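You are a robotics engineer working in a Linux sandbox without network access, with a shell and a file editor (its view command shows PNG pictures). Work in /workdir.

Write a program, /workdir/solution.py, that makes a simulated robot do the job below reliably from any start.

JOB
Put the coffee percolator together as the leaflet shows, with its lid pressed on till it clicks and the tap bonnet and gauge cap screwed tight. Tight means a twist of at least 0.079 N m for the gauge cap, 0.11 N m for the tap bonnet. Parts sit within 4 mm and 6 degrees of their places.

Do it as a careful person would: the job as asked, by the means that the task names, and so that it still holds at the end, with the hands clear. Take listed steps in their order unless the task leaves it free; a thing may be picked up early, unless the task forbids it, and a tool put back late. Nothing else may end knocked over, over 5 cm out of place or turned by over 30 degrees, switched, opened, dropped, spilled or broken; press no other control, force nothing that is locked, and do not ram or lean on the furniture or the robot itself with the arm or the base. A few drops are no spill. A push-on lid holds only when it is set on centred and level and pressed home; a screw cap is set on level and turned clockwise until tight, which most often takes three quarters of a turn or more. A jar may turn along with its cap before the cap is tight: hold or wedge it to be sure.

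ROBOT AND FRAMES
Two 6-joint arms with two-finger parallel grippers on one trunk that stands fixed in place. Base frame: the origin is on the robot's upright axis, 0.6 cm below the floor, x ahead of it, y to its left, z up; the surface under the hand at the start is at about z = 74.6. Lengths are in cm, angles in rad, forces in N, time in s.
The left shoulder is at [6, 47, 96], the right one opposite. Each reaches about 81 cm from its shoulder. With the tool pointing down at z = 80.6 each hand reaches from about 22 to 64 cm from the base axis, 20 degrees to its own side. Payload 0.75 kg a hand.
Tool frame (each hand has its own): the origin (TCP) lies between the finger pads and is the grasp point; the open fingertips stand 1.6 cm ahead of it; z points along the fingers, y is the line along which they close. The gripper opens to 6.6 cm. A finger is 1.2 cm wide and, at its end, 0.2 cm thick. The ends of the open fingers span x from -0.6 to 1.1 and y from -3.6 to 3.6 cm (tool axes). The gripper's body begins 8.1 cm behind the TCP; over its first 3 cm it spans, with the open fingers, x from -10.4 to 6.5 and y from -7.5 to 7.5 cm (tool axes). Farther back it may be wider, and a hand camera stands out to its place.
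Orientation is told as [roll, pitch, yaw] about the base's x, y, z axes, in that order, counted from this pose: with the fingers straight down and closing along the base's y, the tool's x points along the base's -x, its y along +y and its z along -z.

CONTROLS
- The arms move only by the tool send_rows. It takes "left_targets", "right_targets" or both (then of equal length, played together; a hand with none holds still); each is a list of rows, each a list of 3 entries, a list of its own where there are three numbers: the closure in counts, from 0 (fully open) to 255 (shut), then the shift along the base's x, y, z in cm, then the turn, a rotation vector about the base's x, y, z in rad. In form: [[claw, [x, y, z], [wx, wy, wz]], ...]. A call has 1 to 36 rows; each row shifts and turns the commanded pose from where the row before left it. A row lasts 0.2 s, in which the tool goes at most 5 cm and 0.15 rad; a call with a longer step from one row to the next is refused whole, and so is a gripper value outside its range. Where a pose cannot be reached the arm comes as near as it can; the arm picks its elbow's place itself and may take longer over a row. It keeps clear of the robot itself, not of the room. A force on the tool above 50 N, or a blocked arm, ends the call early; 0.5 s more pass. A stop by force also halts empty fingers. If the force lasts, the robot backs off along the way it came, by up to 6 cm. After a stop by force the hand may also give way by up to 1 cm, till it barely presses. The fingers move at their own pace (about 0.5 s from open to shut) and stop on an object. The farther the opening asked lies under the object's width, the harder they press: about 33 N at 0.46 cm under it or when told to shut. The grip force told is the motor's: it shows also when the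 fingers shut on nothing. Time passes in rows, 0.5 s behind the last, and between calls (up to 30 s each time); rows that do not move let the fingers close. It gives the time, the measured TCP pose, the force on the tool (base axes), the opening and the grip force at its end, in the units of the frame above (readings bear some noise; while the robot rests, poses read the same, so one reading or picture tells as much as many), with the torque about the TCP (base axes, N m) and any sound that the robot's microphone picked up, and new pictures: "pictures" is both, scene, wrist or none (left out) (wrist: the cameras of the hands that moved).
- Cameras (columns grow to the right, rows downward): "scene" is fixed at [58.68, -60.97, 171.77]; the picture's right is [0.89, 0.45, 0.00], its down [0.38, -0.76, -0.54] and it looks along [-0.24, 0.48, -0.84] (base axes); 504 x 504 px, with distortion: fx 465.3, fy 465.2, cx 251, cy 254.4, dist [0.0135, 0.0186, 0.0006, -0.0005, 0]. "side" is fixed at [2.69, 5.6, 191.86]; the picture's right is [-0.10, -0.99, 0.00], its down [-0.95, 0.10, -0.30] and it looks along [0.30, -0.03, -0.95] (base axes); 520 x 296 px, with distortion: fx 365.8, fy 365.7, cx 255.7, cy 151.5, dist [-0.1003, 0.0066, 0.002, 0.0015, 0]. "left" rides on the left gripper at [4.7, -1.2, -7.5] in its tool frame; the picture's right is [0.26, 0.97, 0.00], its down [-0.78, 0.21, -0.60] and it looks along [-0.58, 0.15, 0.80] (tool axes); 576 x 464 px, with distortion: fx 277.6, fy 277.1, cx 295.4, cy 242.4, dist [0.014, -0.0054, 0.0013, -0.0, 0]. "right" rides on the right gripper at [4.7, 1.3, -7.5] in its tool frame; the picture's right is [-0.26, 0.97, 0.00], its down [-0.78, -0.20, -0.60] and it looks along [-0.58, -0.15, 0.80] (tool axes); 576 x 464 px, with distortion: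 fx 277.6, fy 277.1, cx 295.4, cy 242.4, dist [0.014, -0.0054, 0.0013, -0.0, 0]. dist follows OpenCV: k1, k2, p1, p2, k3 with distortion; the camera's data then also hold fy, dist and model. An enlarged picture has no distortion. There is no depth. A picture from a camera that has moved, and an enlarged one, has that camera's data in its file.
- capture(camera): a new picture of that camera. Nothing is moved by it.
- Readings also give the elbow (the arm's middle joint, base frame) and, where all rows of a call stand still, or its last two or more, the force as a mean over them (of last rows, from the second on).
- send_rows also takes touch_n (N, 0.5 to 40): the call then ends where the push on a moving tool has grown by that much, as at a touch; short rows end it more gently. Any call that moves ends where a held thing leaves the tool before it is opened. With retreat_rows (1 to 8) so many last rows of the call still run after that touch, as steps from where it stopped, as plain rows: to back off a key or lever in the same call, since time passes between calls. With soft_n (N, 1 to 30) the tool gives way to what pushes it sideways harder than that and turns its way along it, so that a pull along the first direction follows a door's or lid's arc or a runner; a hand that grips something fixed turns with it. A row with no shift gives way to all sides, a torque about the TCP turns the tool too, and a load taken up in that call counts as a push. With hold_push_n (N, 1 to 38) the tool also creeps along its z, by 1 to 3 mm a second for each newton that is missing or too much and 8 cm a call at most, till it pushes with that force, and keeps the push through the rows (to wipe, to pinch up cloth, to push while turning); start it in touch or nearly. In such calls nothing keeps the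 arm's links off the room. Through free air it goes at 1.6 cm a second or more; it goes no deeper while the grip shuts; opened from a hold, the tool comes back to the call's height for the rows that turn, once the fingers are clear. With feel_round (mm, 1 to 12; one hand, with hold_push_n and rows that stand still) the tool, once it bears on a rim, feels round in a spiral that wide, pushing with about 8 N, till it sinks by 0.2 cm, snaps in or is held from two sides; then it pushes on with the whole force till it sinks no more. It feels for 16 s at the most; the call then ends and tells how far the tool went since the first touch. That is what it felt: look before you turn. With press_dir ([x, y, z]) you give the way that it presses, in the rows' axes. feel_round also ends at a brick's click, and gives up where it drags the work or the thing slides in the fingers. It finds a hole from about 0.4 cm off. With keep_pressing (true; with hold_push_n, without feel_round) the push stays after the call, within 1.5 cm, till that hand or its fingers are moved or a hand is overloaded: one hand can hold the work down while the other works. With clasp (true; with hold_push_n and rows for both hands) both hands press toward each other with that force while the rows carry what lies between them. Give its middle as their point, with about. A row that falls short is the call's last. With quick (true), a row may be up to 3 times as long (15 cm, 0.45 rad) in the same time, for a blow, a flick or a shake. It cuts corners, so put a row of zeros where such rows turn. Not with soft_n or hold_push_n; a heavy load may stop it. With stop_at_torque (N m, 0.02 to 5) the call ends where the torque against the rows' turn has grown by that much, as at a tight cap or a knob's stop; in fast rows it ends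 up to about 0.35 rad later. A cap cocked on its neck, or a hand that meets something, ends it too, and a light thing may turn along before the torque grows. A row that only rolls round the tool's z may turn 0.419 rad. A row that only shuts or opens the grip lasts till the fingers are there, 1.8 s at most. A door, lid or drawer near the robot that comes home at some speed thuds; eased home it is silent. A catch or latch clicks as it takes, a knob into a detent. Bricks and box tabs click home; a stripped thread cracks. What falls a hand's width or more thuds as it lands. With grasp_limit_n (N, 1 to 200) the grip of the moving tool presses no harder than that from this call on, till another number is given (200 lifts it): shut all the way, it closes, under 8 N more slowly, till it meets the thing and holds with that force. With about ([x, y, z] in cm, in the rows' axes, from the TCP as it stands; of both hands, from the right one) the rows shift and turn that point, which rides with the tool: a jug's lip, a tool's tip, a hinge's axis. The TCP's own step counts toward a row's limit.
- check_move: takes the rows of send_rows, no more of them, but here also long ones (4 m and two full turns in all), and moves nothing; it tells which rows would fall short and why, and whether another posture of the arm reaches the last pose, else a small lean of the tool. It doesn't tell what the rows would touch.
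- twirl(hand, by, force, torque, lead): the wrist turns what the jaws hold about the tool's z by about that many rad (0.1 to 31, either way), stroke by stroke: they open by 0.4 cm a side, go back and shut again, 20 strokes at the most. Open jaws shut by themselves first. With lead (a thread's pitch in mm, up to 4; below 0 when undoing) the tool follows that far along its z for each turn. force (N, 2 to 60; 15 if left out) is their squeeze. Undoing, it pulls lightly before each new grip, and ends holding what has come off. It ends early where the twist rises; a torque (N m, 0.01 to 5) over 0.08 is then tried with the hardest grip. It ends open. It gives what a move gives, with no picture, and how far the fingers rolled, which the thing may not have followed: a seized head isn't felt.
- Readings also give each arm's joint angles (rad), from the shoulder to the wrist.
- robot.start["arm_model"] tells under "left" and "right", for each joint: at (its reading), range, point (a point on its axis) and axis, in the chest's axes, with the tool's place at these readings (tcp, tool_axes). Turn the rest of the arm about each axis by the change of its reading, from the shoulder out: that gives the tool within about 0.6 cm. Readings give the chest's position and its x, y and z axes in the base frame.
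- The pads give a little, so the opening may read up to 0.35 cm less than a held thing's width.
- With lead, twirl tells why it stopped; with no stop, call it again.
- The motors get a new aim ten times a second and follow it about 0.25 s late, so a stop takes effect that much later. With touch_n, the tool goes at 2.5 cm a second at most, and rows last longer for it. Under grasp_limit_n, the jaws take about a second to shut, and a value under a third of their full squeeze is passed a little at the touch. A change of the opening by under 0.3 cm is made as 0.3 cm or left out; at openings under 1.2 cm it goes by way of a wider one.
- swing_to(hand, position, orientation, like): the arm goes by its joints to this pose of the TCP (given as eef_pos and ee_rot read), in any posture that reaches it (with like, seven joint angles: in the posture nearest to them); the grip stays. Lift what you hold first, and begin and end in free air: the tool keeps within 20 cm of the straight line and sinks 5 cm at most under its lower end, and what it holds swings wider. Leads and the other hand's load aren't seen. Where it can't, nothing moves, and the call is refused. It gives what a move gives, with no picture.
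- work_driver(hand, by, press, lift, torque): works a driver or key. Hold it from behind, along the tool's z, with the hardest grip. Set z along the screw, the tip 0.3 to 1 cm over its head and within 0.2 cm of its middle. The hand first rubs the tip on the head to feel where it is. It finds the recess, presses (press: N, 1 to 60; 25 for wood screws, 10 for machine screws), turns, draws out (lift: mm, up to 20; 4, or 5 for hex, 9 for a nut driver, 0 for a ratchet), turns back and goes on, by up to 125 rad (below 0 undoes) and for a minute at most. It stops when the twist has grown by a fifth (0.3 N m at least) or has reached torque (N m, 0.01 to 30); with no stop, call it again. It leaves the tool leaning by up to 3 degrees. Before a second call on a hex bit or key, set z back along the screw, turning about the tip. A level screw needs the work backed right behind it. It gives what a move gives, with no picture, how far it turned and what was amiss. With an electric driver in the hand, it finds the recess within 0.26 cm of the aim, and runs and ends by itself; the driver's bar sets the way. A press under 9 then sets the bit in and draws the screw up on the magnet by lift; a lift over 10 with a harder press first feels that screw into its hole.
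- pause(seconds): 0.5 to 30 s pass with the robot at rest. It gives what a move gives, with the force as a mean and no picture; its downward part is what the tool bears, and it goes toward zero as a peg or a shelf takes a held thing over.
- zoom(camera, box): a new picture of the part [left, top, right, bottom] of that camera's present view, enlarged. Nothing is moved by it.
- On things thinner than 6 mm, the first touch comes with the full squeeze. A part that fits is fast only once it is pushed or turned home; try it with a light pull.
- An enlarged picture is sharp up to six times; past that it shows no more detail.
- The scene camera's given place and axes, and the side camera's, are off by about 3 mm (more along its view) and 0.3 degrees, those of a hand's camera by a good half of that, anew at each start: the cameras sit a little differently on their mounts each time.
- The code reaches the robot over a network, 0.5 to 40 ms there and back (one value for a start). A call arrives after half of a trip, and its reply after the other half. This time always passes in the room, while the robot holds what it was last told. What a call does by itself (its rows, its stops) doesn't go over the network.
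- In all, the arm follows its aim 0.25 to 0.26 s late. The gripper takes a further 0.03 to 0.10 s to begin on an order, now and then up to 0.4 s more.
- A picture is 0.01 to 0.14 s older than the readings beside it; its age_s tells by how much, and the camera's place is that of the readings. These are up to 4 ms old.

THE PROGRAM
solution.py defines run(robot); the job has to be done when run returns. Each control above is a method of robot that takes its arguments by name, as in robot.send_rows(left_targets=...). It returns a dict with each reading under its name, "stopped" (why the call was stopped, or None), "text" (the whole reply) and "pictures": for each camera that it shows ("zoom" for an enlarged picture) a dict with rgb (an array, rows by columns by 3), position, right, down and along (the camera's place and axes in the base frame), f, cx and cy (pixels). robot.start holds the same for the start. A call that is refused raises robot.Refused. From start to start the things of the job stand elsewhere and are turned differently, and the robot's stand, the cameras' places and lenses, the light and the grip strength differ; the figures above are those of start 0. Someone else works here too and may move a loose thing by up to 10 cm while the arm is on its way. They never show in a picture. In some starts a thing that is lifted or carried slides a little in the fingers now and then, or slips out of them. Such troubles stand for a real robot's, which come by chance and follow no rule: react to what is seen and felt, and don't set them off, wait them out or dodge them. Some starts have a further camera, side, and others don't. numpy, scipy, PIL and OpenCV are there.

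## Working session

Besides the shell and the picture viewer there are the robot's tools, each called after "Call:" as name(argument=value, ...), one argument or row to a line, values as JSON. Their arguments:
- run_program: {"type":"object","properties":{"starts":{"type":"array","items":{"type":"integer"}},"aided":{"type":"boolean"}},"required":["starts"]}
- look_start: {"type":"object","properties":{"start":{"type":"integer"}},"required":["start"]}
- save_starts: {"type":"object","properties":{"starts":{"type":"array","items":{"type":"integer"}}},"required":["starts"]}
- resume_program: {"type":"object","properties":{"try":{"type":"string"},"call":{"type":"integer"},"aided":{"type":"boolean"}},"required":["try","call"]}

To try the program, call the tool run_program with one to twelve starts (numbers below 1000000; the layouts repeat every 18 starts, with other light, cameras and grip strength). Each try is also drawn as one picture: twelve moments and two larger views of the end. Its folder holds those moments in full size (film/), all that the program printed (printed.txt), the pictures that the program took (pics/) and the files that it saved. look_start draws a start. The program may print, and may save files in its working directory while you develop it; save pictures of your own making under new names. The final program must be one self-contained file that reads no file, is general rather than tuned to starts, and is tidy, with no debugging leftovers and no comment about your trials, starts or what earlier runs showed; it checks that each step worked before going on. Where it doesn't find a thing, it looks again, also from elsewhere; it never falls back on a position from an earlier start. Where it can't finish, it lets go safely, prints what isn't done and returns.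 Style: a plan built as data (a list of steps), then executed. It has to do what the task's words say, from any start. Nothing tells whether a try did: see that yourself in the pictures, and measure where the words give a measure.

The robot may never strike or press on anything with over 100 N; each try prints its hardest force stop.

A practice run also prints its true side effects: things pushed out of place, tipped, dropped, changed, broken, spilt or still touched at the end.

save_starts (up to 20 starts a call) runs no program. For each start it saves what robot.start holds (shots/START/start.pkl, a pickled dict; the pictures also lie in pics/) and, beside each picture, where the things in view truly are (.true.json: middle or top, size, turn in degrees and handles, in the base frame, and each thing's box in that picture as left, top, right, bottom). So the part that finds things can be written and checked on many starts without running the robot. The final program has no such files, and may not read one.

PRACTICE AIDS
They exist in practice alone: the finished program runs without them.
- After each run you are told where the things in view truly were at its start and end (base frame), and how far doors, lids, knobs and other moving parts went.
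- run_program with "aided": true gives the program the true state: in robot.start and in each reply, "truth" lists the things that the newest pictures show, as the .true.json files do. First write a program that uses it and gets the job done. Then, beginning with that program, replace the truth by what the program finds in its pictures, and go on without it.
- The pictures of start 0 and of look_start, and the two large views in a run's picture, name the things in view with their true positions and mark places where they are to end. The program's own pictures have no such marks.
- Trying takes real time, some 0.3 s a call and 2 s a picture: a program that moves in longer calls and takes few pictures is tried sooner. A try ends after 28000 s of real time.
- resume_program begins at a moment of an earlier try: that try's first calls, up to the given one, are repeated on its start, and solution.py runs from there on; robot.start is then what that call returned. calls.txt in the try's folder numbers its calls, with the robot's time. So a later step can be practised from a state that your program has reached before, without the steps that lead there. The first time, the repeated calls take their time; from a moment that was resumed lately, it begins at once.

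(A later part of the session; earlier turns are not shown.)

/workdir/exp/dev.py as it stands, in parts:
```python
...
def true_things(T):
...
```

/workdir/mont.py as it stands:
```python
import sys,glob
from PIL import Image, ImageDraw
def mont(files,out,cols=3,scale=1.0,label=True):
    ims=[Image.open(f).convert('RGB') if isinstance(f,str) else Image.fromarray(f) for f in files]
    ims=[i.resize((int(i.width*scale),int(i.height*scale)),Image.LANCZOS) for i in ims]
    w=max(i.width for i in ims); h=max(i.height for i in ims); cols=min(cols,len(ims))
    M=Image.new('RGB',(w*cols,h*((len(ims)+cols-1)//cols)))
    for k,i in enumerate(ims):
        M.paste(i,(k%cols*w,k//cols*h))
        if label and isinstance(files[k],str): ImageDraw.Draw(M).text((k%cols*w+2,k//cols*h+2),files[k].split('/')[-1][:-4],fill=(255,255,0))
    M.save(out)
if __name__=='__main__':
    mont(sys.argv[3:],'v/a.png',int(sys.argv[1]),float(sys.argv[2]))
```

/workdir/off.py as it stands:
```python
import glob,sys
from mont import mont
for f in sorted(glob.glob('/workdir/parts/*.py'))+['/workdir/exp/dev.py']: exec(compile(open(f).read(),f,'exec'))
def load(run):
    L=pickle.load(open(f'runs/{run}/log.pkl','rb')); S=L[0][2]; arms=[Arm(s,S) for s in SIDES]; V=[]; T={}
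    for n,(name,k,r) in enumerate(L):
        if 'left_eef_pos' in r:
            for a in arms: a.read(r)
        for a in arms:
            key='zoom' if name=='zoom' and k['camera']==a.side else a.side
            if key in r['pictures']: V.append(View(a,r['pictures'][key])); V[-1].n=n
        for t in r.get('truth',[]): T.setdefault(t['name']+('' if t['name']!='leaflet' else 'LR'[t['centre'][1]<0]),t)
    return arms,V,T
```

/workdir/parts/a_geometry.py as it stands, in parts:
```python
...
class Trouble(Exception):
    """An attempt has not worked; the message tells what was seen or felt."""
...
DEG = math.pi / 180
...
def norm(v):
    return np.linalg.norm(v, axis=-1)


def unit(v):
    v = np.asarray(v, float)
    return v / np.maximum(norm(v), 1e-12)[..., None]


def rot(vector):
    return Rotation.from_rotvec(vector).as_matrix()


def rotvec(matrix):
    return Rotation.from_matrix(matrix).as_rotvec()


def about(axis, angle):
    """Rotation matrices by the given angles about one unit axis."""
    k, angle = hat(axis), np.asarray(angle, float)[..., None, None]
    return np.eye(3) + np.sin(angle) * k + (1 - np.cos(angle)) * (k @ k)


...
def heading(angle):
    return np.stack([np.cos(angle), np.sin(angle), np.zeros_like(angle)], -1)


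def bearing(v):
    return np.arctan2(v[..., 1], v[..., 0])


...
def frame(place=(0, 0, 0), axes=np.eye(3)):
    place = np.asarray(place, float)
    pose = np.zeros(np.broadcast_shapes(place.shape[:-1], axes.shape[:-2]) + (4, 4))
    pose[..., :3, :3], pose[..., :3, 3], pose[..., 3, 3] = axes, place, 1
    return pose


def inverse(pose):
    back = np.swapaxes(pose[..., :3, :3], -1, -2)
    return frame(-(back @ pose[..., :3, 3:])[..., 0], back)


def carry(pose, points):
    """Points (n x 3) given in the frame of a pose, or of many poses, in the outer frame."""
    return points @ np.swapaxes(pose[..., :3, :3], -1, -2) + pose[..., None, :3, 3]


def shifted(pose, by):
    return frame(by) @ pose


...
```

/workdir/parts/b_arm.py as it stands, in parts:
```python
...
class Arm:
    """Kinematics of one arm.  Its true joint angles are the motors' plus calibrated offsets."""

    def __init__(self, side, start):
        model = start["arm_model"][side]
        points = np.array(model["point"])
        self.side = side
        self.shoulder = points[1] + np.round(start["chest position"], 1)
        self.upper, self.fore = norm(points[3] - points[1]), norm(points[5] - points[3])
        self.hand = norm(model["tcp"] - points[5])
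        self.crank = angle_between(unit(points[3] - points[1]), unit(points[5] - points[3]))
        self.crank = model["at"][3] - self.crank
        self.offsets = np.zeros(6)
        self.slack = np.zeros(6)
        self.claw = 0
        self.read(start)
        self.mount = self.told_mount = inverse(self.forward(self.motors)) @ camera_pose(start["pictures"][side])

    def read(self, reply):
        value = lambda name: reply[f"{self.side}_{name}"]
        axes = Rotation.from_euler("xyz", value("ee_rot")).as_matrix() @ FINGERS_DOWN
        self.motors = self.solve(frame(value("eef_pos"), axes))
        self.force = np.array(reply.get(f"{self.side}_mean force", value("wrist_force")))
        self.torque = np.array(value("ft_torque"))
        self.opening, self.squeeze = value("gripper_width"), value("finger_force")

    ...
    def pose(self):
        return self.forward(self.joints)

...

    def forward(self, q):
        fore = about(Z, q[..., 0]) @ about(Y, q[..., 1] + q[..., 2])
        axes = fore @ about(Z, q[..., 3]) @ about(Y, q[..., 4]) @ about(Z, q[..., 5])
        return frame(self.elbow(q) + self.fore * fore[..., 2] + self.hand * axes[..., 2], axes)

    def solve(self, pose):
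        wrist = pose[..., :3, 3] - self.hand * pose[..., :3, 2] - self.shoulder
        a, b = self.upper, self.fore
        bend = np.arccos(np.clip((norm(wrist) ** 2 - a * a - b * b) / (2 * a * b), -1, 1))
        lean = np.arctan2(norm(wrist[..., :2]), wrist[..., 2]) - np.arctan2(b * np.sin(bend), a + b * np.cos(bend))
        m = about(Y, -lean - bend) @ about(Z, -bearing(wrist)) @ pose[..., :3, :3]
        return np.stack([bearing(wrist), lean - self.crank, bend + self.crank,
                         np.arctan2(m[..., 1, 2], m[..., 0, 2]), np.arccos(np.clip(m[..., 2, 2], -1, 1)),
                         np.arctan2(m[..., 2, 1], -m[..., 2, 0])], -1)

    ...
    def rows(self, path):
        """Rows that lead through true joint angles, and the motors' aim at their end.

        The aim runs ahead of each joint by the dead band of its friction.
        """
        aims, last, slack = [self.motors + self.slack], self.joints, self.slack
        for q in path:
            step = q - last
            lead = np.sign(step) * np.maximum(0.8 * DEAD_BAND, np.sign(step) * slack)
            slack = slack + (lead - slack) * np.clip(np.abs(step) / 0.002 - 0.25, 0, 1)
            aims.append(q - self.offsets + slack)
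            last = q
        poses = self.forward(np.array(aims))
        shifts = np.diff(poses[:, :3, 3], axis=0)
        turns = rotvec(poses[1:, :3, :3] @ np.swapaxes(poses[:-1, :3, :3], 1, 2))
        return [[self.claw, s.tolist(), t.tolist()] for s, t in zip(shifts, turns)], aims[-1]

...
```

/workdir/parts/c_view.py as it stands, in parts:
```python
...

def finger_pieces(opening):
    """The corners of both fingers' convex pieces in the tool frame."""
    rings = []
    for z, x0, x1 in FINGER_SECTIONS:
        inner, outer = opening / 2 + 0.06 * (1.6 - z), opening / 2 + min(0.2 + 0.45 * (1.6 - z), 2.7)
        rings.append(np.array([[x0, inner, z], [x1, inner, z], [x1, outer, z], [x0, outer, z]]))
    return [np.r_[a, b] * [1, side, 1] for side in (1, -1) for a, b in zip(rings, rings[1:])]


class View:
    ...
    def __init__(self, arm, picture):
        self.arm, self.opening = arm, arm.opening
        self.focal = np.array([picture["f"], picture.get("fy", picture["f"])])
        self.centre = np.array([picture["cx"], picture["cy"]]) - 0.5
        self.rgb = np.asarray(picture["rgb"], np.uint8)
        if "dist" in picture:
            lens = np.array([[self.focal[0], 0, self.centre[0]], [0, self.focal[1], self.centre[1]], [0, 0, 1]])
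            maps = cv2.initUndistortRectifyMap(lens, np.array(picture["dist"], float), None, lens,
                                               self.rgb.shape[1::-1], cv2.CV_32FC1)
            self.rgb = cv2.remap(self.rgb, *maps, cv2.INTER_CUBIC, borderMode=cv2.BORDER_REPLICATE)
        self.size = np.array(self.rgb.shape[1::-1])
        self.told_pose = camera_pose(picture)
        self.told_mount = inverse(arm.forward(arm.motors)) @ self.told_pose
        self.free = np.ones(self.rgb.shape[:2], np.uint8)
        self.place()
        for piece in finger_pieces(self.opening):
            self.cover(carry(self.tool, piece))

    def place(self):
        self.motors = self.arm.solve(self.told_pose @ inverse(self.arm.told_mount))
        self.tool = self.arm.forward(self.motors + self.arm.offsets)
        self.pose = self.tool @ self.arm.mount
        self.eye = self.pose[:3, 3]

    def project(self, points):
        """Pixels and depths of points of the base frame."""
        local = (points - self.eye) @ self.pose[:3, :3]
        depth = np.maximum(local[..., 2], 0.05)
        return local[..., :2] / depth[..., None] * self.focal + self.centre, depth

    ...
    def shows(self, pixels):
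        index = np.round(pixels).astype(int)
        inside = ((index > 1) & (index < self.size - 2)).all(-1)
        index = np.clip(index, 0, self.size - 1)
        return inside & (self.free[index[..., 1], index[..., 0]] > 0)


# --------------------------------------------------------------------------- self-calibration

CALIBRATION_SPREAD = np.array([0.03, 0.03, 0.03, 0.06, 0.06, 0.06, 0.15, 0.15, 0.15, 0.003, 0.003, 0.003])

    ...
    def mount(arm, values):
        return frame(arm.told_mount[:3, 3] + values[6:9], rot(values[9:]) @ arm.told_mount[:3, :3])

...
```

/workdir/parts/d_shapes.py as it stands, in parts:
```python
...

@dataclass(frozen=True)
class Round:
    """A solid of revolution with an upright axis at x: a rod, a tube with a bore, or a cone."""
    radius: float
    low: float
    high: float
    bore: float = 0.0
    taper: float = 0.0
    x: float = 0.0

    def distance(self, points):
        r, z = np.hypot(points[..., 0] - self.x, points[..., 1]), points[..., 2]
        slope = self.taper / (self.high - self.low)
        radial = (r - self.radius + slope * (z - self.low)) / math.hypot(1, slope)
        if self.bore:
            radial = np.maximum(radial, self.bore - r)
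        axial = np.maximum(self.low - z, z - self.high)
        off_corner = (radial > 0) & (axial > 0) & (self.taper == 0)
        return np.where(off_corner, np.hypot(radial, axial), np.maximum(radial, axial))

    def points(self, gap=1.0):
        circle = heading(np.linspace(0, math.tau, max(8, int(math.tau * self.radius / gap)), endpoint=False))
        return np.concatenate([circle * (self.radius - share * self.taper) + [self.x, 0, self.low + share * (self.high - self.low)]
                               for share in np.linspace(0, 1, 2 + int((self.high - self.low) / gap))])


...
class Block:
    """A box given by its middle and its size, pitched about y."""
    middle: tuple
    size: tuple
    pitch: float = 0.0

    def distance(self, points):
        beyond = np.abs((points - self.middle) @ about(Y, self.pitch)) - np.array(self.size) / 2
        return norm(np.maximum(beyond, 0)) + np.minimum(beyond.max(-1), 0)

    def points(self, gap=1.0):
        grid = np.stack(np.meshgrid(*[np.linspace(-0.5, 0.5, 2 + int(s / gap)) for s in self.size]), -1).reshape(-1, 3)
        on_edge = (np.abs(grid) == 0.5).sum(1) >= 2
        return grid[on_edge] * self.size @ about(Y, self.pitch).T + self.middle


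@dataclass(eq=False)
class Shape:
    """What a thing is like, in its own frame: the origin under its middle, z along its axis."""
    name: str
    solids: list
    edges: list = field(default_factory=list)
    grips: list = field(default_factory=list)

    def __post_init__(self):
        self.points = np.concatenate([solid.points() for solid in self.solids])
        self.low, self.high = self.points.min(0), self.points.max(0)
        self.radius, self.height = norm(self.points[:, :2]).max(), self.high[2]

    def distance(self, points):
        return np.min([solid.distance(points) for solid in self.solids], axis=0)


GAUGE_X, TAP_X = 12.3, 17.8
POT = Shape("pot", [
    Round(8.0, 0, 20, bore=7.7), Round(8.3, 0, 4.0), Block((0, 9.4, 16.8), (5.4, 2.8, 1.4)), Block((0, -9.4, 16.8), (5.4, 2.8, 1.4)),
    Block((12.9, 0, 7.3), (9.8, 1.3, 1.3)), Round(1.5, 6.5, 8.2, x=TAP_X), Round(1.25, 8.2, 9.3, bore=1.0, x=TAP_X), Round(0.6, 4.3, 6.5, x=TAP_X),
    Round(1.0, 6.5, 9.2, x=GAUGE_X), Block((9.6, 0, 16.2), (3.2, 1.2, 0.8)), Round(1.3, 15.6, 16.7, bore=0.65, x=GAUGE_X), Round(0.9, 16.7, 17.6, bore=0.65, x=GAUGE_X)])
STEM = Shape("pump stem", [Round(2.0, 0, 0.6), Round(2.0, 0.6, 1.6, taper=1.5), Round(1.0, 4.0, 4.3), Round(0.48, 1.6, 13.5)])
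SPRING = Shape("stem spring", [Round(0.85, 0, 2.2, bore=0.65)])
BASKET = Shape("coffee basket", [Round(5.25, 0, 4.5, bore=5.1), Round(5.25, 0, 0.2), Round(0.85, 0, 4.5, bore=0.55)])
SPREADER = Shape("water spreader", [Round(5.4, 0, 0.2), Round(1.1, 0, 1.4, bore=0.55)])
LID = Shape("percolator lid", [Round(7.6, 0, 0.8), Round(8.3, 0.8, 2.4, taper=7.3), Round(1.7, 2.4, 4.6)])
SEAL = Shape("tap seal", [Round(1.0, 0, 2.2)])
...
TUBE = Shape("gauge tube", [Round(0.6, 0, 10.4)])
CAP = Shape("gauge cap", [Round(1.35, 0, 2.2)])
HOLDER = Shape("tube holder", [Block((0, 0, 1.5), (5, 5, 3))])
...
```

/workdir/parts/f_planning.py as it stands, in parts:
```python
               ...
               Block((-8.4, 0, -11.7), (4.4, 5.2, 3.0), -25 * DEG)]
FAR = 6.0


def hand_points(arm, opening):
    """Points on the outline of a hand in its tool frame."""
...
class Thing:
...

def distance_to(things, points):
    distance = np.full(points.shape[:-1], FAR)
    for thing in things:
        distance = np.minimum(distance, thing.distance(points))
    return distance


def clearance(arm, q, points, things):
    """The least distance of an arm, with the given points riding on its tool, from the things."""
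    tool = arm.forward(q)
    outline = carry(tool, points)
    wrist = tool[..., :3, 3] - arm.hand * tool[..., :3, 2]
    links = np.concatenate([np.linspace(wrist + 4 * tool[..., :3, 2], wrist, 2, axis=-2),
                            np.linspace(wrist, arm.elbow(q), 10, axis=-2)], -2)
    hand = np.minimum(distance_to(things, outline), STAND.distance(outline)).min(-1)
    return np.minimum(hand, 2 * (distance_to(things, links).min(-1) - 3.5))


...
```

```bash
cd /workdir && python3 - <<'E'
s=open('parts/b_arm.py').read()
s=s.replace('''    """Kinematics of one arm.  Its true joint angles are the motors' plus calibrated offsets."""''',
'''    """Kinematics of one arm.

    Its true joint angles are the motors' plus offsets, and its foot sits a little askew; both are calibrated.
    """''')
s=s.replace("        self.offsets = np.zeros(6)\n","        self.offsets, self.foot = np.zeros(6), frame()\n")
s=s.replace("inverse(self.forward(self.motors)) @ camera_pose","inverse(self.told_pose(self.motors)) @ camera_pose")
s=s.replace('self.motors = self.solve(frame(','self.motors = self.told_angles(frame(')
s=s.replace('''    def forward(self, q):
        fore =''','''    def forward(self, q):
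        return self.foot @ self.told_pose(q)

    def solve(self, pose):
        return self.told_angles(inverse(self.foot) @ pose)

    def told_pose(self, q):
        fore =''')
s=s.replace('''    def solve(self, pose):
        wrist =''','''    def told_angles(self, pose):
        wrist =''')
s=s.replace("poses = self.forward(np.array(aims))","poses = self.told_pose(np.array(aims))")
open('parts/b_arm.py','w').write(s)
s=open('parts/c_view.py').read()
s=s.replace("inverse(arm.forward(arm.motors))","inverse(arm.told_pose(arm.motors))").replace("self.arm.solve(self.told_pose","self.arm.told_angles(self.told_pose")
s=s[:s.index('CALIBRATION_SPREAD')]+'''CALIBRATION_SPREAD = np.repeat([0.03, 0.06, 0.15, 0.003, 0.3, 0.006], 3)


def features(view):
    grey = cv2.cvtColor(view.rgb, cv2.COLOR_RGB2GRAY)
    sift = cv2.SIFT_create(1200, contrastThreshold=0.012, enable_precise_upscale=True)
    keys, described = sift.detectAndCompute(grey, cv2.erode(view.free, np.ones((9, 9))))
    if len(keys) < 2:
        return np.zeros((0, 3)), np.zeros((0, 128), np.float32)
    return view.rays([key.pt for key in keys]), np.sqrt(described / described.sum(1, keepdims=True))


def common_points(views):
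    """For each point that two views seem to share: their numbers, the ray in each, and how doubtful it is."""
    found = [features(view) for view in views]
    matches = []
    for i, (rays_i, described_i) in enumerate(found):
        for j, (rays_j, described_j) in enumerate(found[:i]):
            if min(len(rays_i), len(rays_j)) < 12:
                continue
            alike = described_i @ described_j.T
            best = alike.argmax(1)
            mutual = np.nonzero(alike.argmax(0)[best] == np.arange(len(best)))[0]
            gaps = np.sqrt(np.maximum(2 - 2 * np.partition(alike[mutual], -2, axis=1)[:, -2:], 1e-9))
            matches.append((np.full(len(mutual), i), np.full(len(mutual), j), rays_i[mutual], rays_j[best[mutual]],
                            gaps[:, 1] / gaps[:, 0]))
    if not matches:
        raise Trouble("the hand cameras show nothing to go by")
    return [np.concatenate(column) for column in zip(*matches)]


def calibrate(arms, views):
    """Finds the joint offsets, camera mounts and feet of the arms with which the rays of all views meet.

    Returns, for the arm that is less sure, the number of rays that do.
    """
    own = [[k for k, view in enumerate(views) if view.arm is arm] for arm in arms]
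    for arm, numbers in zip(arms, own):
        told = np.array([views[k].told_mount for k in numbers])
        arm.told_mount = frame(told[:, :3, 3].mean(0), Rotation.from_matrix(told[:, :3, :3]).mean().as_matrix())
    for view in views:
        view.place()
    motors = np.array([view.motors for view in views])
    i, j, rays_i, rays_j, doubt = common_points(views)

    def misses(unknowns, chosen):
        poses = np.zeros((len(views), 4, 4))
        for arm, numbers, values in zip(arms, own, unknowns.reshape(len(arms), -1) * CALIBRATION_SPREAD):
            arm.offsets = values[:6]
            arm.mount = frame(arm.told_mount[:3, 3] + values[6:9], rot(values[9:12]) @ arm.told_mount[:3, :3])
            arm.foot = frame(arm.shoulder + values[12:15], rot(values[15:])) @ frame(-arm.shoulder)
            poses[numbers] = arm.forward(motors[numbers] + arm.offsets) @ arm.mount
        axes_i, axes_j = poses[i[chosen], :3, :3], poses[j[chosen], :3, :3]
        a, b = np.einsum("nab,nb->na", axes_i, rays_i[chosen]), np.einsum("nab,nb->na", axes_j, rays_j[chosen])
        baseline = poses[j[chosen], :3, 3] - poses[i[chosen], :3, 3]
        plane_a, plane_b = np.cross(baseline, a), np.cross(baseline, b)
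        slopes = np.c_[np.einsum("nab,na->nb", axes_j[..., :2], plane_a), np.einsum("nab,na->nb", axes_i[..., :2], plane_b)]
        return views[0].focal[0] * np.sum(plane_a * b, axis=1) / (norm(slopes) + 1e-9)

    unknowns = np.zeros(len(arms) * len(CALIBRATION_SPREAD))
    nudges = 1e-4 * np.eye(len(unknowns))
    chosen, likely = np.nonzero(doubt < 0.7)[0], np.nonzero(doubt < 0.85)[0]
    for tolerance in np.maximum(20 * 0.75 ** np.arange(26), 0.4):
        if tolerance < 1.5:
            chosen = likely[np.abs(misses(unknowns, likely)) < 5]
        miss = misses(unknowns, chosen)
        slope = np.array([misses(unknowns + nudge, chosen) - miss for nudge in nudges]) / 1e-4
        weight = tolerance ** 2 / (tolerance ** 2 + miss ** 2 / 2) ** 2
        unknowns -= np.linalg.solve(slope * weight @ slope.T + np.eye(len(unknowns)), slope @ (weight * miss) + unknowns)
    met = chosen[np.abs(misses(unknowns, chosen)) < 1]
    for view in views:
        view.place()
    return min(int(np.sum(np.isin(i[met], numbers) & np.isin(j[met], numbers))) for numbers in own)
'''
s=s.replace('''        self.free = np.ones(self.rgb.shape[:2], np.uint8)
''','''        self.free = np.ones(self.rgb.shape[:2], np.uint8)
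        self.levels = {}
''')
s=s.replace('''

# --------------------------------------------------------------------------- self-calibration''','''
    def slopes(self, level):
        """The picture's gradient in its strongest colour, at a size halved so many times."""
        if level not in self.levels:
            picture = self.rgb.astype(np.float32)
            for _ in range(level):
                picture = cv2.pyrDown(picture)
            picture = 16 * np.sqrt(cv2.GaussianBlur(picture, (0, 0), 0.7) + 10)
            both = np.stack([cv2.Scharr(picture, -1, *order, scale=1 / 32) for order in ((1, 0), (0, 1))], -1)
            strongest = np.sum(both * both, -1).argmax(-1)
            self.levels[level] = np.take_along_axis(both, strongest[..., None, None], 2)[:, :, 0]
        return self.levels[level]

    def edges_at(self, pixels, normals, level):
        """At rows of pixels: the gradient along the normals, and how far (0 to 1) it looks like such an edge."""
        slope = cv2.remap(self.slopes(level), (pixels / 2 ** level).astype(np.float32), None, cv2.INTER_LINEAR)
        along = (slope[..., 0] * normals[..., 0] + slope[..., 1] * normals[..., 1]) ** 2
        across = slope[..., 0] ** 2 + slope[..., 1] ** 2 - along
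        return np.sqrt(along), along / (along + 8 * across + FAINT_EDGE ** 2)


# --------------------------------------------------------------------------- self-calibration''')
s=s.replace("\n\ndef finger_pieces","FAINT_EDGE = 2.5\n\n\ndef finger_pieces")
open('parts/c_view.py','w').write(s)

s=open('parts/d_shapes.py').read()
s=s.replace('''@dataclass(frozen=True)
class Round:
    """A solid of revolution with an upright axis at x: a rod, a tube with a bore, or a cone."""''','''def line_marks(start, end, count):
    """Points along a line, each with the line's direction."""
    shares = (np.arange(count)[:, None] + 0.5) / count
    return np.stack([start + shares * (end - start), np.tile(unit(end - start), (count, 1))], 1)


def mark_count(length):
    return int(np.clip(length / 0.15, 2, 12 * math.sqrt(length)))


@dataclass(frozen=True)
class Round:
    """A solid of revolution with an upright axis at x: a rod, a tube with a bore, or a cone.

    Its edges that show in pictures are among: top, bottom, sides, inner top, j for inner bottom.
    """''')
s=s.replace('''    x: float = 0.0

''','''    x: float = 0.0
    edges: str = "tbsi"

''')
s=s.replace('''

@dataclass(frozen=True)
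class Block:''','''
    def outline(self, eye):
        """Points on the edges as seen from the eye, each with the edge's direction."""
        marks = [np.zeros((0, 2, 3))]
        foot, top = np.array([[self.x, 0, self.low], [self.x, 0, self.high]])
        for name, centre, radius in (("t", top, self.radius - self.taper), ("b", foot, self.radius),
                                     ("i", top, self.bore), ("j", foot, self.bore)):
            if name in self.edges and radius:
                out = heading(np.linspace(0, math.tau, mark_count(math.tau * radius), endpoint=False))
                marks.append(np.stack([centre + radius * out, out[:, [1, 0, 2]] * [-1, 1, 0]], 1))
        radius_at_eye = self.radius - self.taper * (eye[2] - self.low) / (self.high - self.low)
        away = norm((eye - foot)[:2])
        if "s" in self.edges and abs(radius_at_eye) < away:
            for out in heading(bearing(eye - foot) + np.array([1, -1]) * math.acos(radius_at_eye / away)):
                marks.append(line_marks(foot + self.radius * out, top + (self.radius - self.taper) * out,
                                        mark_count(self.high - self.low)))
        return np.concatenate(marks)

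    def hides(self, eye, points, shrink):
        """Whether the solid stands between the eye and each point."""
        eye, rays = eye - [self.x, 0, 0], points - eye
        ends = (np.array([[self.low + shrink], [self.high - shrink]]) - eye[2]) / (rays[:, 2] + 1e-9)
        first, last = np.maximum(ends.min(0), 0), np.minimum(ends.max(0), 1)
        slope = self.taper / (self.high - self.low)
        radius, growth = self.radius - shrink * math.hypot(1, slope) - slope * (eye[2] - self.low), -slope * rays[:, 2]
        deepest = (radius * growth - rays[:, :2] @ eye[:2]) / (np.sum(rays[:, :2] ** 2, 1) - growth ** 2 + 1e-9)
        shares = np.array([first, last, np.clip(deepest, first, last)])
        r = np.hypot(eye[0] + shares * rays[:, 0], eye[1] + shares * rays[:, 1])
        return (first < last) & (r < radius + growth * shares).any(0) & (r >= self.bore - shrink * np.sign(-self.bore)).any(0)


@dataclass(frozen=True)
class Block:''').replace("self.bore - shrink * np.sign(-self.bore)","(self.bore and self.bore + shrink)")
s=s.replace('''    pitch: float = 0.0

''','''    pitch: float = 0.0
    edges: str = "xyz"

''').replace('''pitched about y."""''','''pitched about y, with the directions of its edges that show."""''')
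s=s.replace('''

@dataclass(eq=False)
class Shape:''','''
    def outline(self, eye):
        half = about(Y, self.pitch).T * np.array(self.size)[:, None] / 2
        marks = [np.zeros((0, 2, 3))]
        for k in map("xyz".index, self.edges):
            for a, b in ((1, 1), (1, -1), (-1, 1), (-1, -1)):
                middle = self.middle + a * half[k - 1] + b * half[k - 2]
                marks.append(line_marks(middle - half[k], middle + half[k], mark_count(self.size[k])))
        return np.concatenate(marks)

    def hides(self, eye, points, shrink):
        axes, half = about(Y, self.pitch), np.array(self.size) / 2 - shrink
        ends = (np.array([[-half], [half]]) - (eye - self.middle) @ axes) / ((points - eye) @ axes + 1e-9)
        return np.maximum(ends.min(0).max(-1), 0) < np.minimum(ends.max(0).min(-1), 1)


@dataclass(eq=False)
class Shape:''')
s=s.replace("    edges: list = field(default_factory=list)\n","")
t=open('parts/f_planning.py').read()
a,b=t.index('@dataclass(eq=False)\nclass Thing'),t.index('def clearance')
thing=t[a:b]; t=t[:a]+t[b:]; t=t.replace("FAR = 6.0\n",""); open('parts/f_planning.py','w').write(t)
thing=thing.replace('''

def distance_to''','''
    def hides(self, eye, points, shrink=0.02):
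        local = carry(inverse(self.pose), np.vstack([eye, points]))
        return np.any([solid.hides(local[0], local[1:], shrink) for solid in self.shape.solids], axis=0)

    def outline(self, eye):
        local = (eye - self.place) @ self.pose[:3, :3]
        marks = np.concatenate([solid.outline(local) for solid in self.shape.solids]) @ self.pose[:3, :3].T
        return marks[:, 0] + self.place, marks[:, 1]


def distance_to''')
s=s.replace("GAUGE_X, TAP_X =",thing+"GAUGE_X, TAP_X =").replace("def line_marks","FAR = 6.0\n\n\ndef line_marks")
a=s.index("GAUGE_X, TAP_X =")
open('parts/d_shapes.py','w').write(s[:a].rstrip()+"\n")
open('parts/d_things.py','w').write("\n\n# --------------------------------------------------------------------------- the things of the job\n\n"+s[a:])
E
cat > parts/e_fitting.py <<'E'


# --------------------------------------------------------------------------- fitting shapes to pictures

@dataclass
class Leeway:
    """How far a thing may be from where it is supposed: shifts along given axes and turns about them."""
    shifts: tuple
    turns: tuple = (0, 0, 0)
    origin: np.ndarray = None

    def moves(self, thing):
        """The pivot, and one row of shift and turn for each freedom."""
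        origin = frame(thing.place) if self.origin is None else self.origin
        sizes = np.r_[self.shifts, self.turns]
        return origin[:3, 3], (np.kron(np.eye(2), origin[:3, :3].T) * sizes[:, None])[sizes > 0]


def moved(thing, pivot, move):
    return Thing(thing.shape, frame(pivot + move[:3], rot(move[3:])) @ frame(-pivot) @ thing.pose)


class Sighting:
    """The edges of a thing that one view should show, and how their pixels go along with its moves."""

    def __init__(self, thing, view, others, pivot, moves):
        points, directions = thing.outline(view.eye)
        pixels, depth = view.project(points)
        along = (view.project(points + 0.01 * directions)[0] - pixels) * (100 * depth / view.focal[0])[:, None]
        seen = view.shows(pixels) & (depth > 1)
        for hiding in [thing, *others]:
            if seen.any():
                seen[seen] = ~hiding.hides(view.eye, points[seen], 0.02 if hiding is thing else -0.03)
        self.view, self.seen, self.pixels = view, seen, pixels[seen]
        self.normals = unit(along[seen, ::-1] * [1, -1]).astype(np.float32)
        self.weights = np.minimum(norm(along[seen]), 1)
        self.scale = view.focal[0] / depth[seen].mean() if seen.any() else 1.0
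        shifts = moves[:, None, :3] + np.cross(moves[:, None, 3:], points[seen] - pivot)
        self.flow = (view.project(points[seen] + 1e-3 * shifts)[0] - self.pixels) * 1e3

    def level(self, width):
        """The size of picture in which an edge is about so many pixels wide."""
        return int(np.clip(math.log2(max(width, 1)), 0, 5))

    def support(self, guesses, width):
        pixels = self.pixels + np.tensordot(guesses, self.flow, 1)
        return self.view.edges_at(pixels, self.normals, self.level(width))[1] @ self.weights

    def nearest_edges(self, width):
        """For each pixel, how far along its normal an edge is and how clear."""
        level = self.level(width / 2.5)
        steps = np.arange(-12, 13) * max(width / 5, 0.5)
        pixels = self.pixels[:, None] + steps[:, None] * self.normals[:, None]
        strength, clear = self.view.edges_at(pixels, self.normals[:, None], level)
        strength = ndimage.gaussian_filter1d(strength, 0.8, axis=1)
        left, here, right = strength[:, :-2], strength[:, 1:-1], strength[:, 2:]
        clear = clear[:, 1:-1] * ((here > left) & (here >= right))
        best = np.arange(len(here)), np.argmax(clear * np.sqrt(here) * np.exp(-0.5 * (steps[1:-1] / width) ** 2), 1)
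        fine = 0.5 * (right - left)[best] / np.maximum((2 * here - left - right)[best], 1e-6)
        return steps[1:-1][best[1]] + np.clip(fine, -1, 1) * (steps[1] - steps[0]), clear[best]


@dataclass
class Fit:
    """A thing as the views show it, with the share and the number of its edge points that they bear out."""
    thing: Thing
    share: float = 0.0
    count: float = 0.0


def sightings(thing, views, others, pivot, moves):
    found = (Sighting(thing, view, others, pivot, moves) for view in views)
    return [sighting for sighting in found if len(sighting.pixels) >= 6]


def rough_guesses(found, freedoms):
    """Searches the leeway from coarse to fine; returns the few guesses that lay most edges right."""
    random = np.random.default_rng(0)
    across = np.concatenate([np.sum(s.flow * s.normals, -1) / s.scale for s in found], 1)
    effects, directions = np.linalg.eigh(across @ across.T / across.shape[1])
    effects = np.sqrt(np.maximum(effects, 1e-12))
    finest = max(0.015, 0.5 / max(s.scale for s in found))
    grain = finest
    while np.prod(np.maximum(4 * effects / grain, 1)) > 1200:
        grain *= 1.2
    guesses = random.uniform(-2, 2, (1500, freedoms))
    guesses[:300] /= 2
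    while True:
        support = sum(s.support(guesses, grain * s.scale) for s in found) * np.exp(-0.012 * np.sum(guesses ** 2, 1))
        kept = []
        for _ in range(8):
            kept.append(guesses[support.argmax()])
            support[norm((guesses - kept[-1]) @ directions * effects) < 1.5 * grain] *= 0.01
        if grain < finest:
            return kept[:3]
        spread = random.normal(size=(50, 1, freedoms)) * np.minimum(0.6 * grain / effects, 0.5) @ directions.T
        guesses = np.concatenate([kept, *(kept + spread)])
        grain *= 0.6


def refine(thing, views, others, pivot, moves, guess):
    """Draws the thing's outline onto the nearest edges, by least squares."""
    for reach in (0.08, 0.05, 0.03, 0.025):
        found = sightings(moved(thing, pivot, guess @ moves), views, others, pivot + guess @ moves[:, :3], moves)
        if not found:
            return Fit(thing)
        widths = [max(reach * s.scale, 0.6 + 12 * reach) for s in found]
        edges = [s.nearest_edges(width) for s, width in zip(found, widths)]
        off = np.concatenate([edge[0] / width for edge, width in zip(edges, widths)])
        slope = np.concatenate([np.sum(s.flow * s.normals, -1) / width for s, width in zip(found, widths)], 1)
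        counts = np.concatenate([s.weights for s in found])
        clear = counts * np.concatenate([edge[1] for edge in edges])
        step = np.zeros(len(moves))
        for _ in range(5):
            weight = clear / (1 + (off - step @ slope) ** 2) ** 2
            step = np.linalg.solve(slope * weight @ slope.T + np.eye(len(moves)), slope @ (weight * off) - guess)
        guess = guess + step
    return Fit(moved(thing, pivot, guess @ moves), weight.sum() / (counts.sum() + 5), weight.sum())


def fit(thing, views, leeway, others=()):
    """The pose within the leeway in which the thing's outline best matches the edges in the views."""
    pivot, moves = leeway.moves(thing)
    found = sightings(thing, views, others, pivot, moves)
    if not found:
        return Fit(thing)
    return max((refine(thing, views, others, pivot, moves, guess) for guess in rough_guesses(found, len(moves))),
               key=lambda result: result.share)
E
cat >> exp/dev.py <<'E'
def drawn(v, things, others=(), crop=None, size=400):
    im = v.rgb.copy(); S = [Sighting(t, v, [o for o in list(others) + list(things) if o is not t], t.place, np.eye(6)) for t in things]
    P = np.concatenate([s.pixels for s in S]) if S else np.zeros((0, 2))
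    if crop and len(P): c = (P.max(0) + P.min(0)) / 2; h = max((P.max(0) - P.min(0)).max() / 2 * crop, 25)
    else: c = v.size / 2; h = v.size.max() / 2
    k = size / (2 * h); A = np.array([[k, 0, size / 2 - k * c[0]], [0, k, size / 2 - k * c[1]]])
    im[(cv2.morphologyEx(v.free, cv2.MORPH_GRADIENT, np.ones((2, 2))) > 0)] = (0, 120, 255)
    im = cv2.warpAffine(im, A, (size, size), flags=cv2.INTER_CUBIC)
    for s, col in zip(S, [(255, 0, 0), (255, 255, 0), (255, 0, 255)] * 9):
        for p in s.pixels @ A[:, :2].T + A[:, 2]: cv2.circle(im, tuple((p * 16).round().astype(int)), 17, col, -1, cv2.LINE_AA, 4)
    return im
E
cat >> off.py <<'E'
def calibrated(run,upto=1e9):
    f=f'v/c_{run}_{upto}.pkl'; arms,V,T=load(run)
    if os.path.exists(f):
        for a,d in zip(arms,pickle.load(open(f,'rb'))): a.__dict__.update(d)
    else:
        print('met',calibrate(arms,[v for v in V if 0<v.n<upto and abs(v.centre[0]-V[0].centre[0])<.01])); pickle.dump([a.__dict__ for a in arms],open(f,'wb'))
    for v in V: v.place()
    return arms,V,T
def show_cal(arms):
    for a in arms: print(a.side,a.offsets/DEG,'mount',a.mount[:3,3],rotvec(a.mount[:3,:3]@a.told_mount[:3,:3].T)/DEG,'foot',carry(a.foot,a.shoulder[None])[0]-a.shoulder,rotvec(a.foot[:3,:3])/DEG)
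E
cat > t1.py <<'E'
from off import *
arms,V,T=calibrated('011_start0'); show_cal(arms)
W=true_things(T); Zm={v.n:v for v in V if v.focal[0]>279}
use={STEM:[18,21],SPRING:[25,27],BASKET:[31,34],SPREADER:[36,38],POT:[41,43,45,47,49,51],LID:[54,57],SEAL:[60,63],TUBE:[72,76],CAP:[78,80]}
ims=[]
for sh,ns in use.items():
    t=time.time(); vs=[Zm[n] for n in ns]; f=fit(W[sh],vs,Leeway((.4,.4,.4),(0,0,.02*(sh is POT))),[W[HOLDER]]*(sh is TUBE)); print(sh.name,f.thing.place-W[sh].place,round(f.share,2),int(f.count),round(time.time()-t,2))
    ims+=[drawn(v,[f.thing],crop=1.15,size=330) for v in vs]
mont(ims[:20],'v/a.png',5)
E
python3 t1.py
```

```text
met 1346
left [ 0.66 -0.31  0.38 -0.61  1.16 -0.77] mount [ 4.88 -1.26 -7.71] [-0.05 -0.05  0.01] foot [ 0.05 -0.07  0.16] [-0.07 -0.35  0.03]
right [ 1.78 -0.53 -0.88 -4.44  0.16 -3.12] mount [ 4.66  1.2  -7.63] [ 0.04  0.09 -0.  ] foot [-0.05  0.07 -0.16] [-0.27  0.35  0.07]
pump stem [-0.22  0.09  0.38] 0.42 178 0.09
stem spring [-0.24 -0.15 -0.41] 0.34 53 0.08
coffee basket [-0.19  0.19  0.42] 0.32 173 0.12
water spreader [-0.26  0.21  0.59] 0.4 114 0.08
pot [0.02 0.12 0.39] 0.22 495 0.59
percolator lid [0.32 0.18 0.65] 0.3 81 0.07
tap seal [ 0.54  0.02 -0.02] 0.32 39 0.07
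gauge tube [0.45 0.11 0.45] 0.36 48 0.07
gauge cap [ 0.49 -0.2   0.34] 0.41 54 0.07
```

View /workdir/v/a.png

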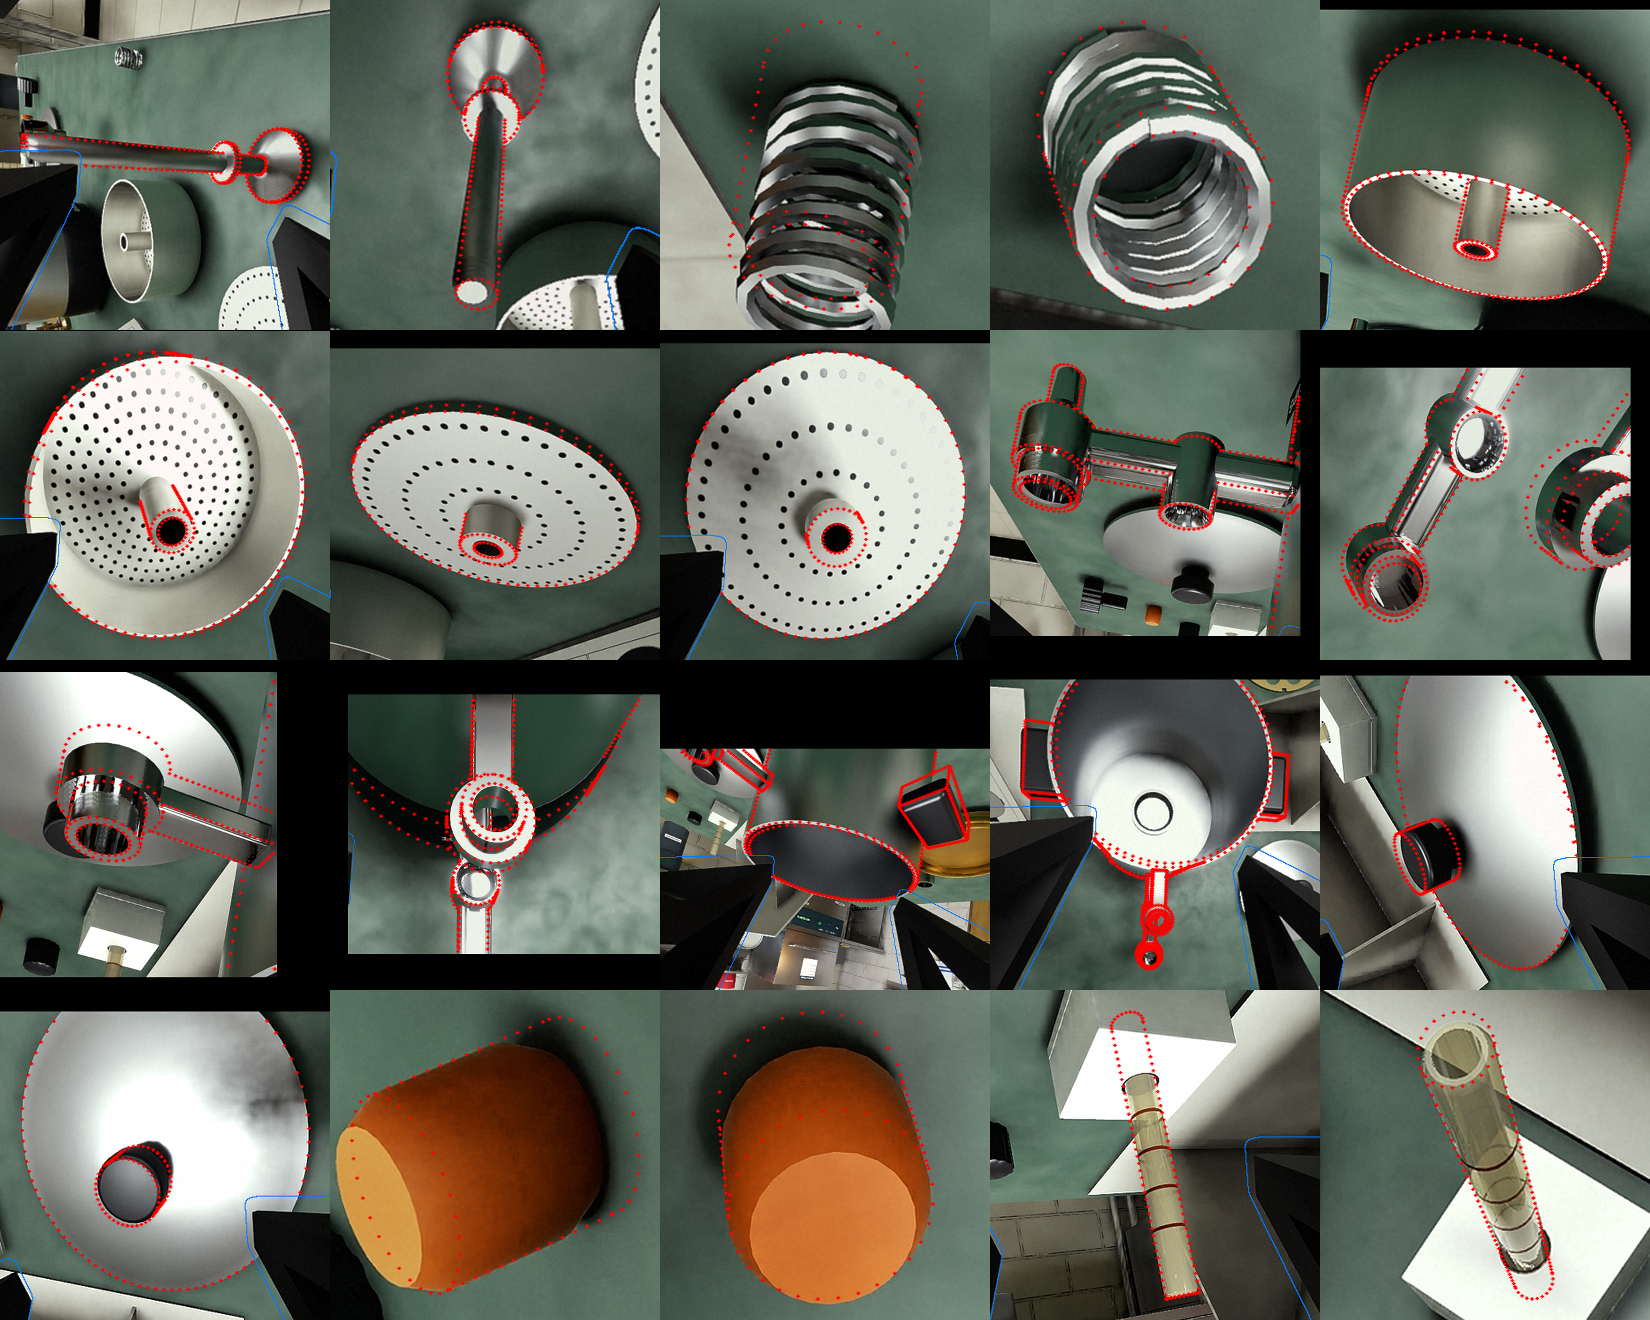

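```bash
cd /workdir && cat >> off.py <<'E'
def dims(make,d,pose,views,leeway,sd=.3,reaches=(.2,.15,.12,.1,.08,.06,.05,.04,.03,.02,.02,.015,.015),others=(),fixed=()):
    keys=[k for k in d if k not in fixed]; d=dict(d); th=lambda dd,p:Thing(Shape('x',make(**dd)),p)
    g=globals(); mc=g['mark_count']; g['mark_count']=lambda l:40
    for reach in reaches:
        t=th(d,pose); pivot,moves=leeway.moves(t); J=[];r=[];c=[]
        for s in sightings(t,views,others,pivot,moves):
            w=max(reach*s.scale,.8); o,cl=s.nearest_edges(w); fl=[(s.view.project(th({**d,k:d[k]+1e-3},pose).outline(s.view.eye)[0][s.seen])[0]-s.pixels)*1e3*sd for k in keys]
            J.append(np.sum(np.concatenate([s.flow,fl])*s.normals,-1)/w); r.append(o/w); c.append(cl*s.weights)
        J=np.concatenate(J,1);r=np.concatenate(r);c=np.concatenate(c); x=np.zeros(len(J))
        for _ in range(4):
            w=c/(1+(r-x@J)**2)**2; H=J*w@J.T+np.eye(len(J)); x=np.linalg.solve(H,J@(w*r))
        pose=moved(t,pivot,x[:len(moves)]@moves).pose
        for k,v in zip(keys,x[len(moves):]): d[k]+=v*sd
    e=np.sqrt(np.diag(np.linalg.inv(H)))[len(moves):]*sd
    print('share %.2f'%(w.sum()/len(w)),pose[:3,3],' '.join(f'{k}={d[k]:.3f}'+'?'*int(s>.04) for k,s in zip(keys,e))); g['mark_count']=mc
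    return th(d,pose)
E
cat > t1.py <<'E'
from off import *
arms,V,T=calibrated('011_start0')
W=true_things(T); Zm={v.n:v for v in V if v.focal[0]>279}
ims=[]
def go(sh,ns,off,make,**d):
    vs=[Zm[n] for n in ns]; print(sh.name); t=Thing(Shape('x',make(**d)),shifted(W[sh].pose,off)); lw=Leeway((.15,.15,.15),(0,0,.02*(sh is POT)))
    oth=[W[HOLDER]]*(sh is TUBE)+[W[POT]]*(sh is not POT)
    more=[v for v in V if v.arm is vs[0].arm and v not in vs and norm(v.eye-t.middle)/v.focal[0]<.09 and v.n>15]
    t=dims(make,d,fit(t,vs,lw,oth).thing.pose,vs+more,lw,others=oth,reaches=(.1,.08,.06,.05,.04,.03,.02,.02,.015,.015))
    ims.extend(drawn(v,[t],oth,crop=1.1,size=400) for v in vs)
Lo,Ro=(-.2,.1,.45),(.45,0,.45)
go(STEM,[18,21],Lo,lambda R,a,b,rb,rc,c0,c1,r,h,rt:[Round(R,0,a),Round(R,a,b,taper=R-rb),Round(rc,c0,c1),Round(r,b,h),Round(r,h,13.5,taper=r-rt)],R=2,a=.3,b=1.4,rb=.5,rc=1,c0=3.9,c1=4.2,r=.45,h=13.2,rt=.25)
go(SPRING,[25,27],Lo,lambda R,r:[Round(R,0,2.2,bore=r)],R=.85,r=.68)
go(BASKET,[31,34],Lo,lambda R,Rb,r,f,t,b,h:[Round(Rb,0,4.5,bore=r,taper=Rb-R),Round(t,0,h,bore=b),Round(5.05,0,f,edges='')],R=5.25,Rb=5.25,r=5.05,f=.2,t=.8,b=.55,h=4.5)
go(SPREADER,[36,38],Lo,lambda R,a,t,b:[Round(R,0,a),Round(t,a,1.4,bore=b)],R=5.4,a=.2,t=1.1,b=.55)
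go(LID,[54,57],Ro,lambda R,a,b,k,k0,n,n0,kt,k1:[Round(R,a,b),Round(R,b,n0,taper=R-n,edges=''),Round(n,n0,k0),Round(k,k0,k1,edges='bs'),Round(k,k1,4.6,taper=k-kt,edges='t')],R=8.3,a=.8,b=1,k=1.7,k0=3.2,n=.9,n0=2.2,kt=1.5,k1=4.4)
go(SEAL,[60,63],Ro,lambda R,rb,a,b,rt:[Round(rb,0,a,taper=rb-R),Round(R,a,b,edges='s'),Round(R,b,2.2,taper=R-rt,edges='ts')],R=1,rb=.75,a=.5,b=1.85,rt=.75)
go(TUBE,[72,76],Ro,lambda R,r:[Round(R,0,10.4,bore=r)],R=.6,r=.4)
go(CAP,[78,80],Ro,lambda R,h:[Round(R,0,h)],R=1.35,h=2.1)
mont(ims,'v/a.png',4)
E
python3 t1.py
```

```text
pump stem
share 0.28 [35.38 30.63 75.15] R=1.987 a=0.506 b=1.564 rb=0.460 rc=1.044 c0=4.026 c1=4.330 r=0.489 h=13.451 rt=0.197
stem spring
share 0.27 [29.28 10.74 74.92] R=0.784 r=0.677
coffee basket
share 0.34 [43.85 20.07 75.12] R=5.182 Rb=5.171 r=5.000 f=0.200? t=0.797 b=0.522 h=4.464
water spreader
share 0.37 [46.04 34.19 75.1 ] R=5.409 a=0.306 t=1.099 b=0.532
percolator lid
share 0.45 [ 43.43 -22.76  74.92] R=8.358 a=1.005 b=1.005 k=1.767 k0=3.261 n=0.843 n0=2.196 kt=1.588 k1=4.400?Traceback (most recent call last):
  File "/workdir/t1.py", line 16, in <module>
    go(LID,[54,57],Ro,lambda R,a,b,k,k0,n,n0,kt,k1:[Round(R,a,b),Round(R,b,n0,taper=R-n,edges=''),Round(n,n0,k0),Round(k,k0,k1,edges='bs'),Round(k,k1,4.6,taper=k-kt,edges='t')],R=8.3,a=.8,b=1,k=1.7,k0=3.2,n=.9,n0=2.2,kt=1.5,k1=4.4)
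    ~~^^^^^^^^^^^^^^^^^^^^^^^^^^^^^^^^^^^^^^^^^^^^^^^^^^^^^^^^^^^^^^^^^^^^^^^^^^^^^^^^^^^^^^^^^^^^^^^^^^^^^^^^^^^^^^^^^^^^^^^^^^^^^^^^^^^^^^^^^^^^^^^^^^^^^^^^^^^^^^^^^^^^^^^^^^^^^^^^^^^^^^^^^^^^^^^^^^^^^^^^^^^^^^^^^^^^^^^^^^^^^^^^^
  File "/workdir/t1.py", line 10, in go
    ims.extend(drawn(v,[t],oth,crop=1.1,size=400) for v in vs)
    ~~~~~~~~~~^^^^^^^^^^^^^^^^^^^^^^^^^^^^^^^^^^^^^^^^^^^^^^^^
  File "/workdir/t1.py", line 10, in <genexpr>
    ims.extend(drawn(v,[t],oth,crop=1.1,size=400) for v in vs)
               ~~~~~^^^^^^^^^^^^^^^^^^^^^^^^^^^^^
  File "/workdir/exp/dev.py", line 41, in drawn
    im = v.rgb.copy(); S = [Sighting(t, v, [o for o in list(others) + list(things) if o is not t], t.place, np.eye(6)) for t in things]
                            ~~~~~~~~^^^^^^^^^^^^^^^^^^^^^^^^^^^^^^^^^^^^^^^^^^^^^^^^^^^^^^^^^^^^^^^^^^^^^^^^^^^^^^^^^^
  File "/workdir/parts/e_fitting.py", line 27, in __init__
    points, directions = thing.outline(view.eye)
                         ~~~~~~~~~~~~~^^^^^^^^^^
  File "/workdir/parts/d_shapes.py", line 156, in outline
    marks = np.concatenate([solid.outline(local) for solid in self.shape.solids]) @ self.pose[:3, :3].T
                            ~~~~~~~~~~~~~^^^^^^^
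  File "/workdir/parts/d_shapes.py", line 61, in outline
    mark_count(self.high - self.low)))
    ~~~~~~~~~~^^^^^^^^^^^^^^^^^^^^^^
  File "/workdir/parts/d_shapes.py", line 15, in mark_count
    return int(np.clip(length / 0.15, 2, 12 * math.sqrt(length)))
                                              ~~~~~~~~~^^^^^^^^
ValueError: math domain error
```

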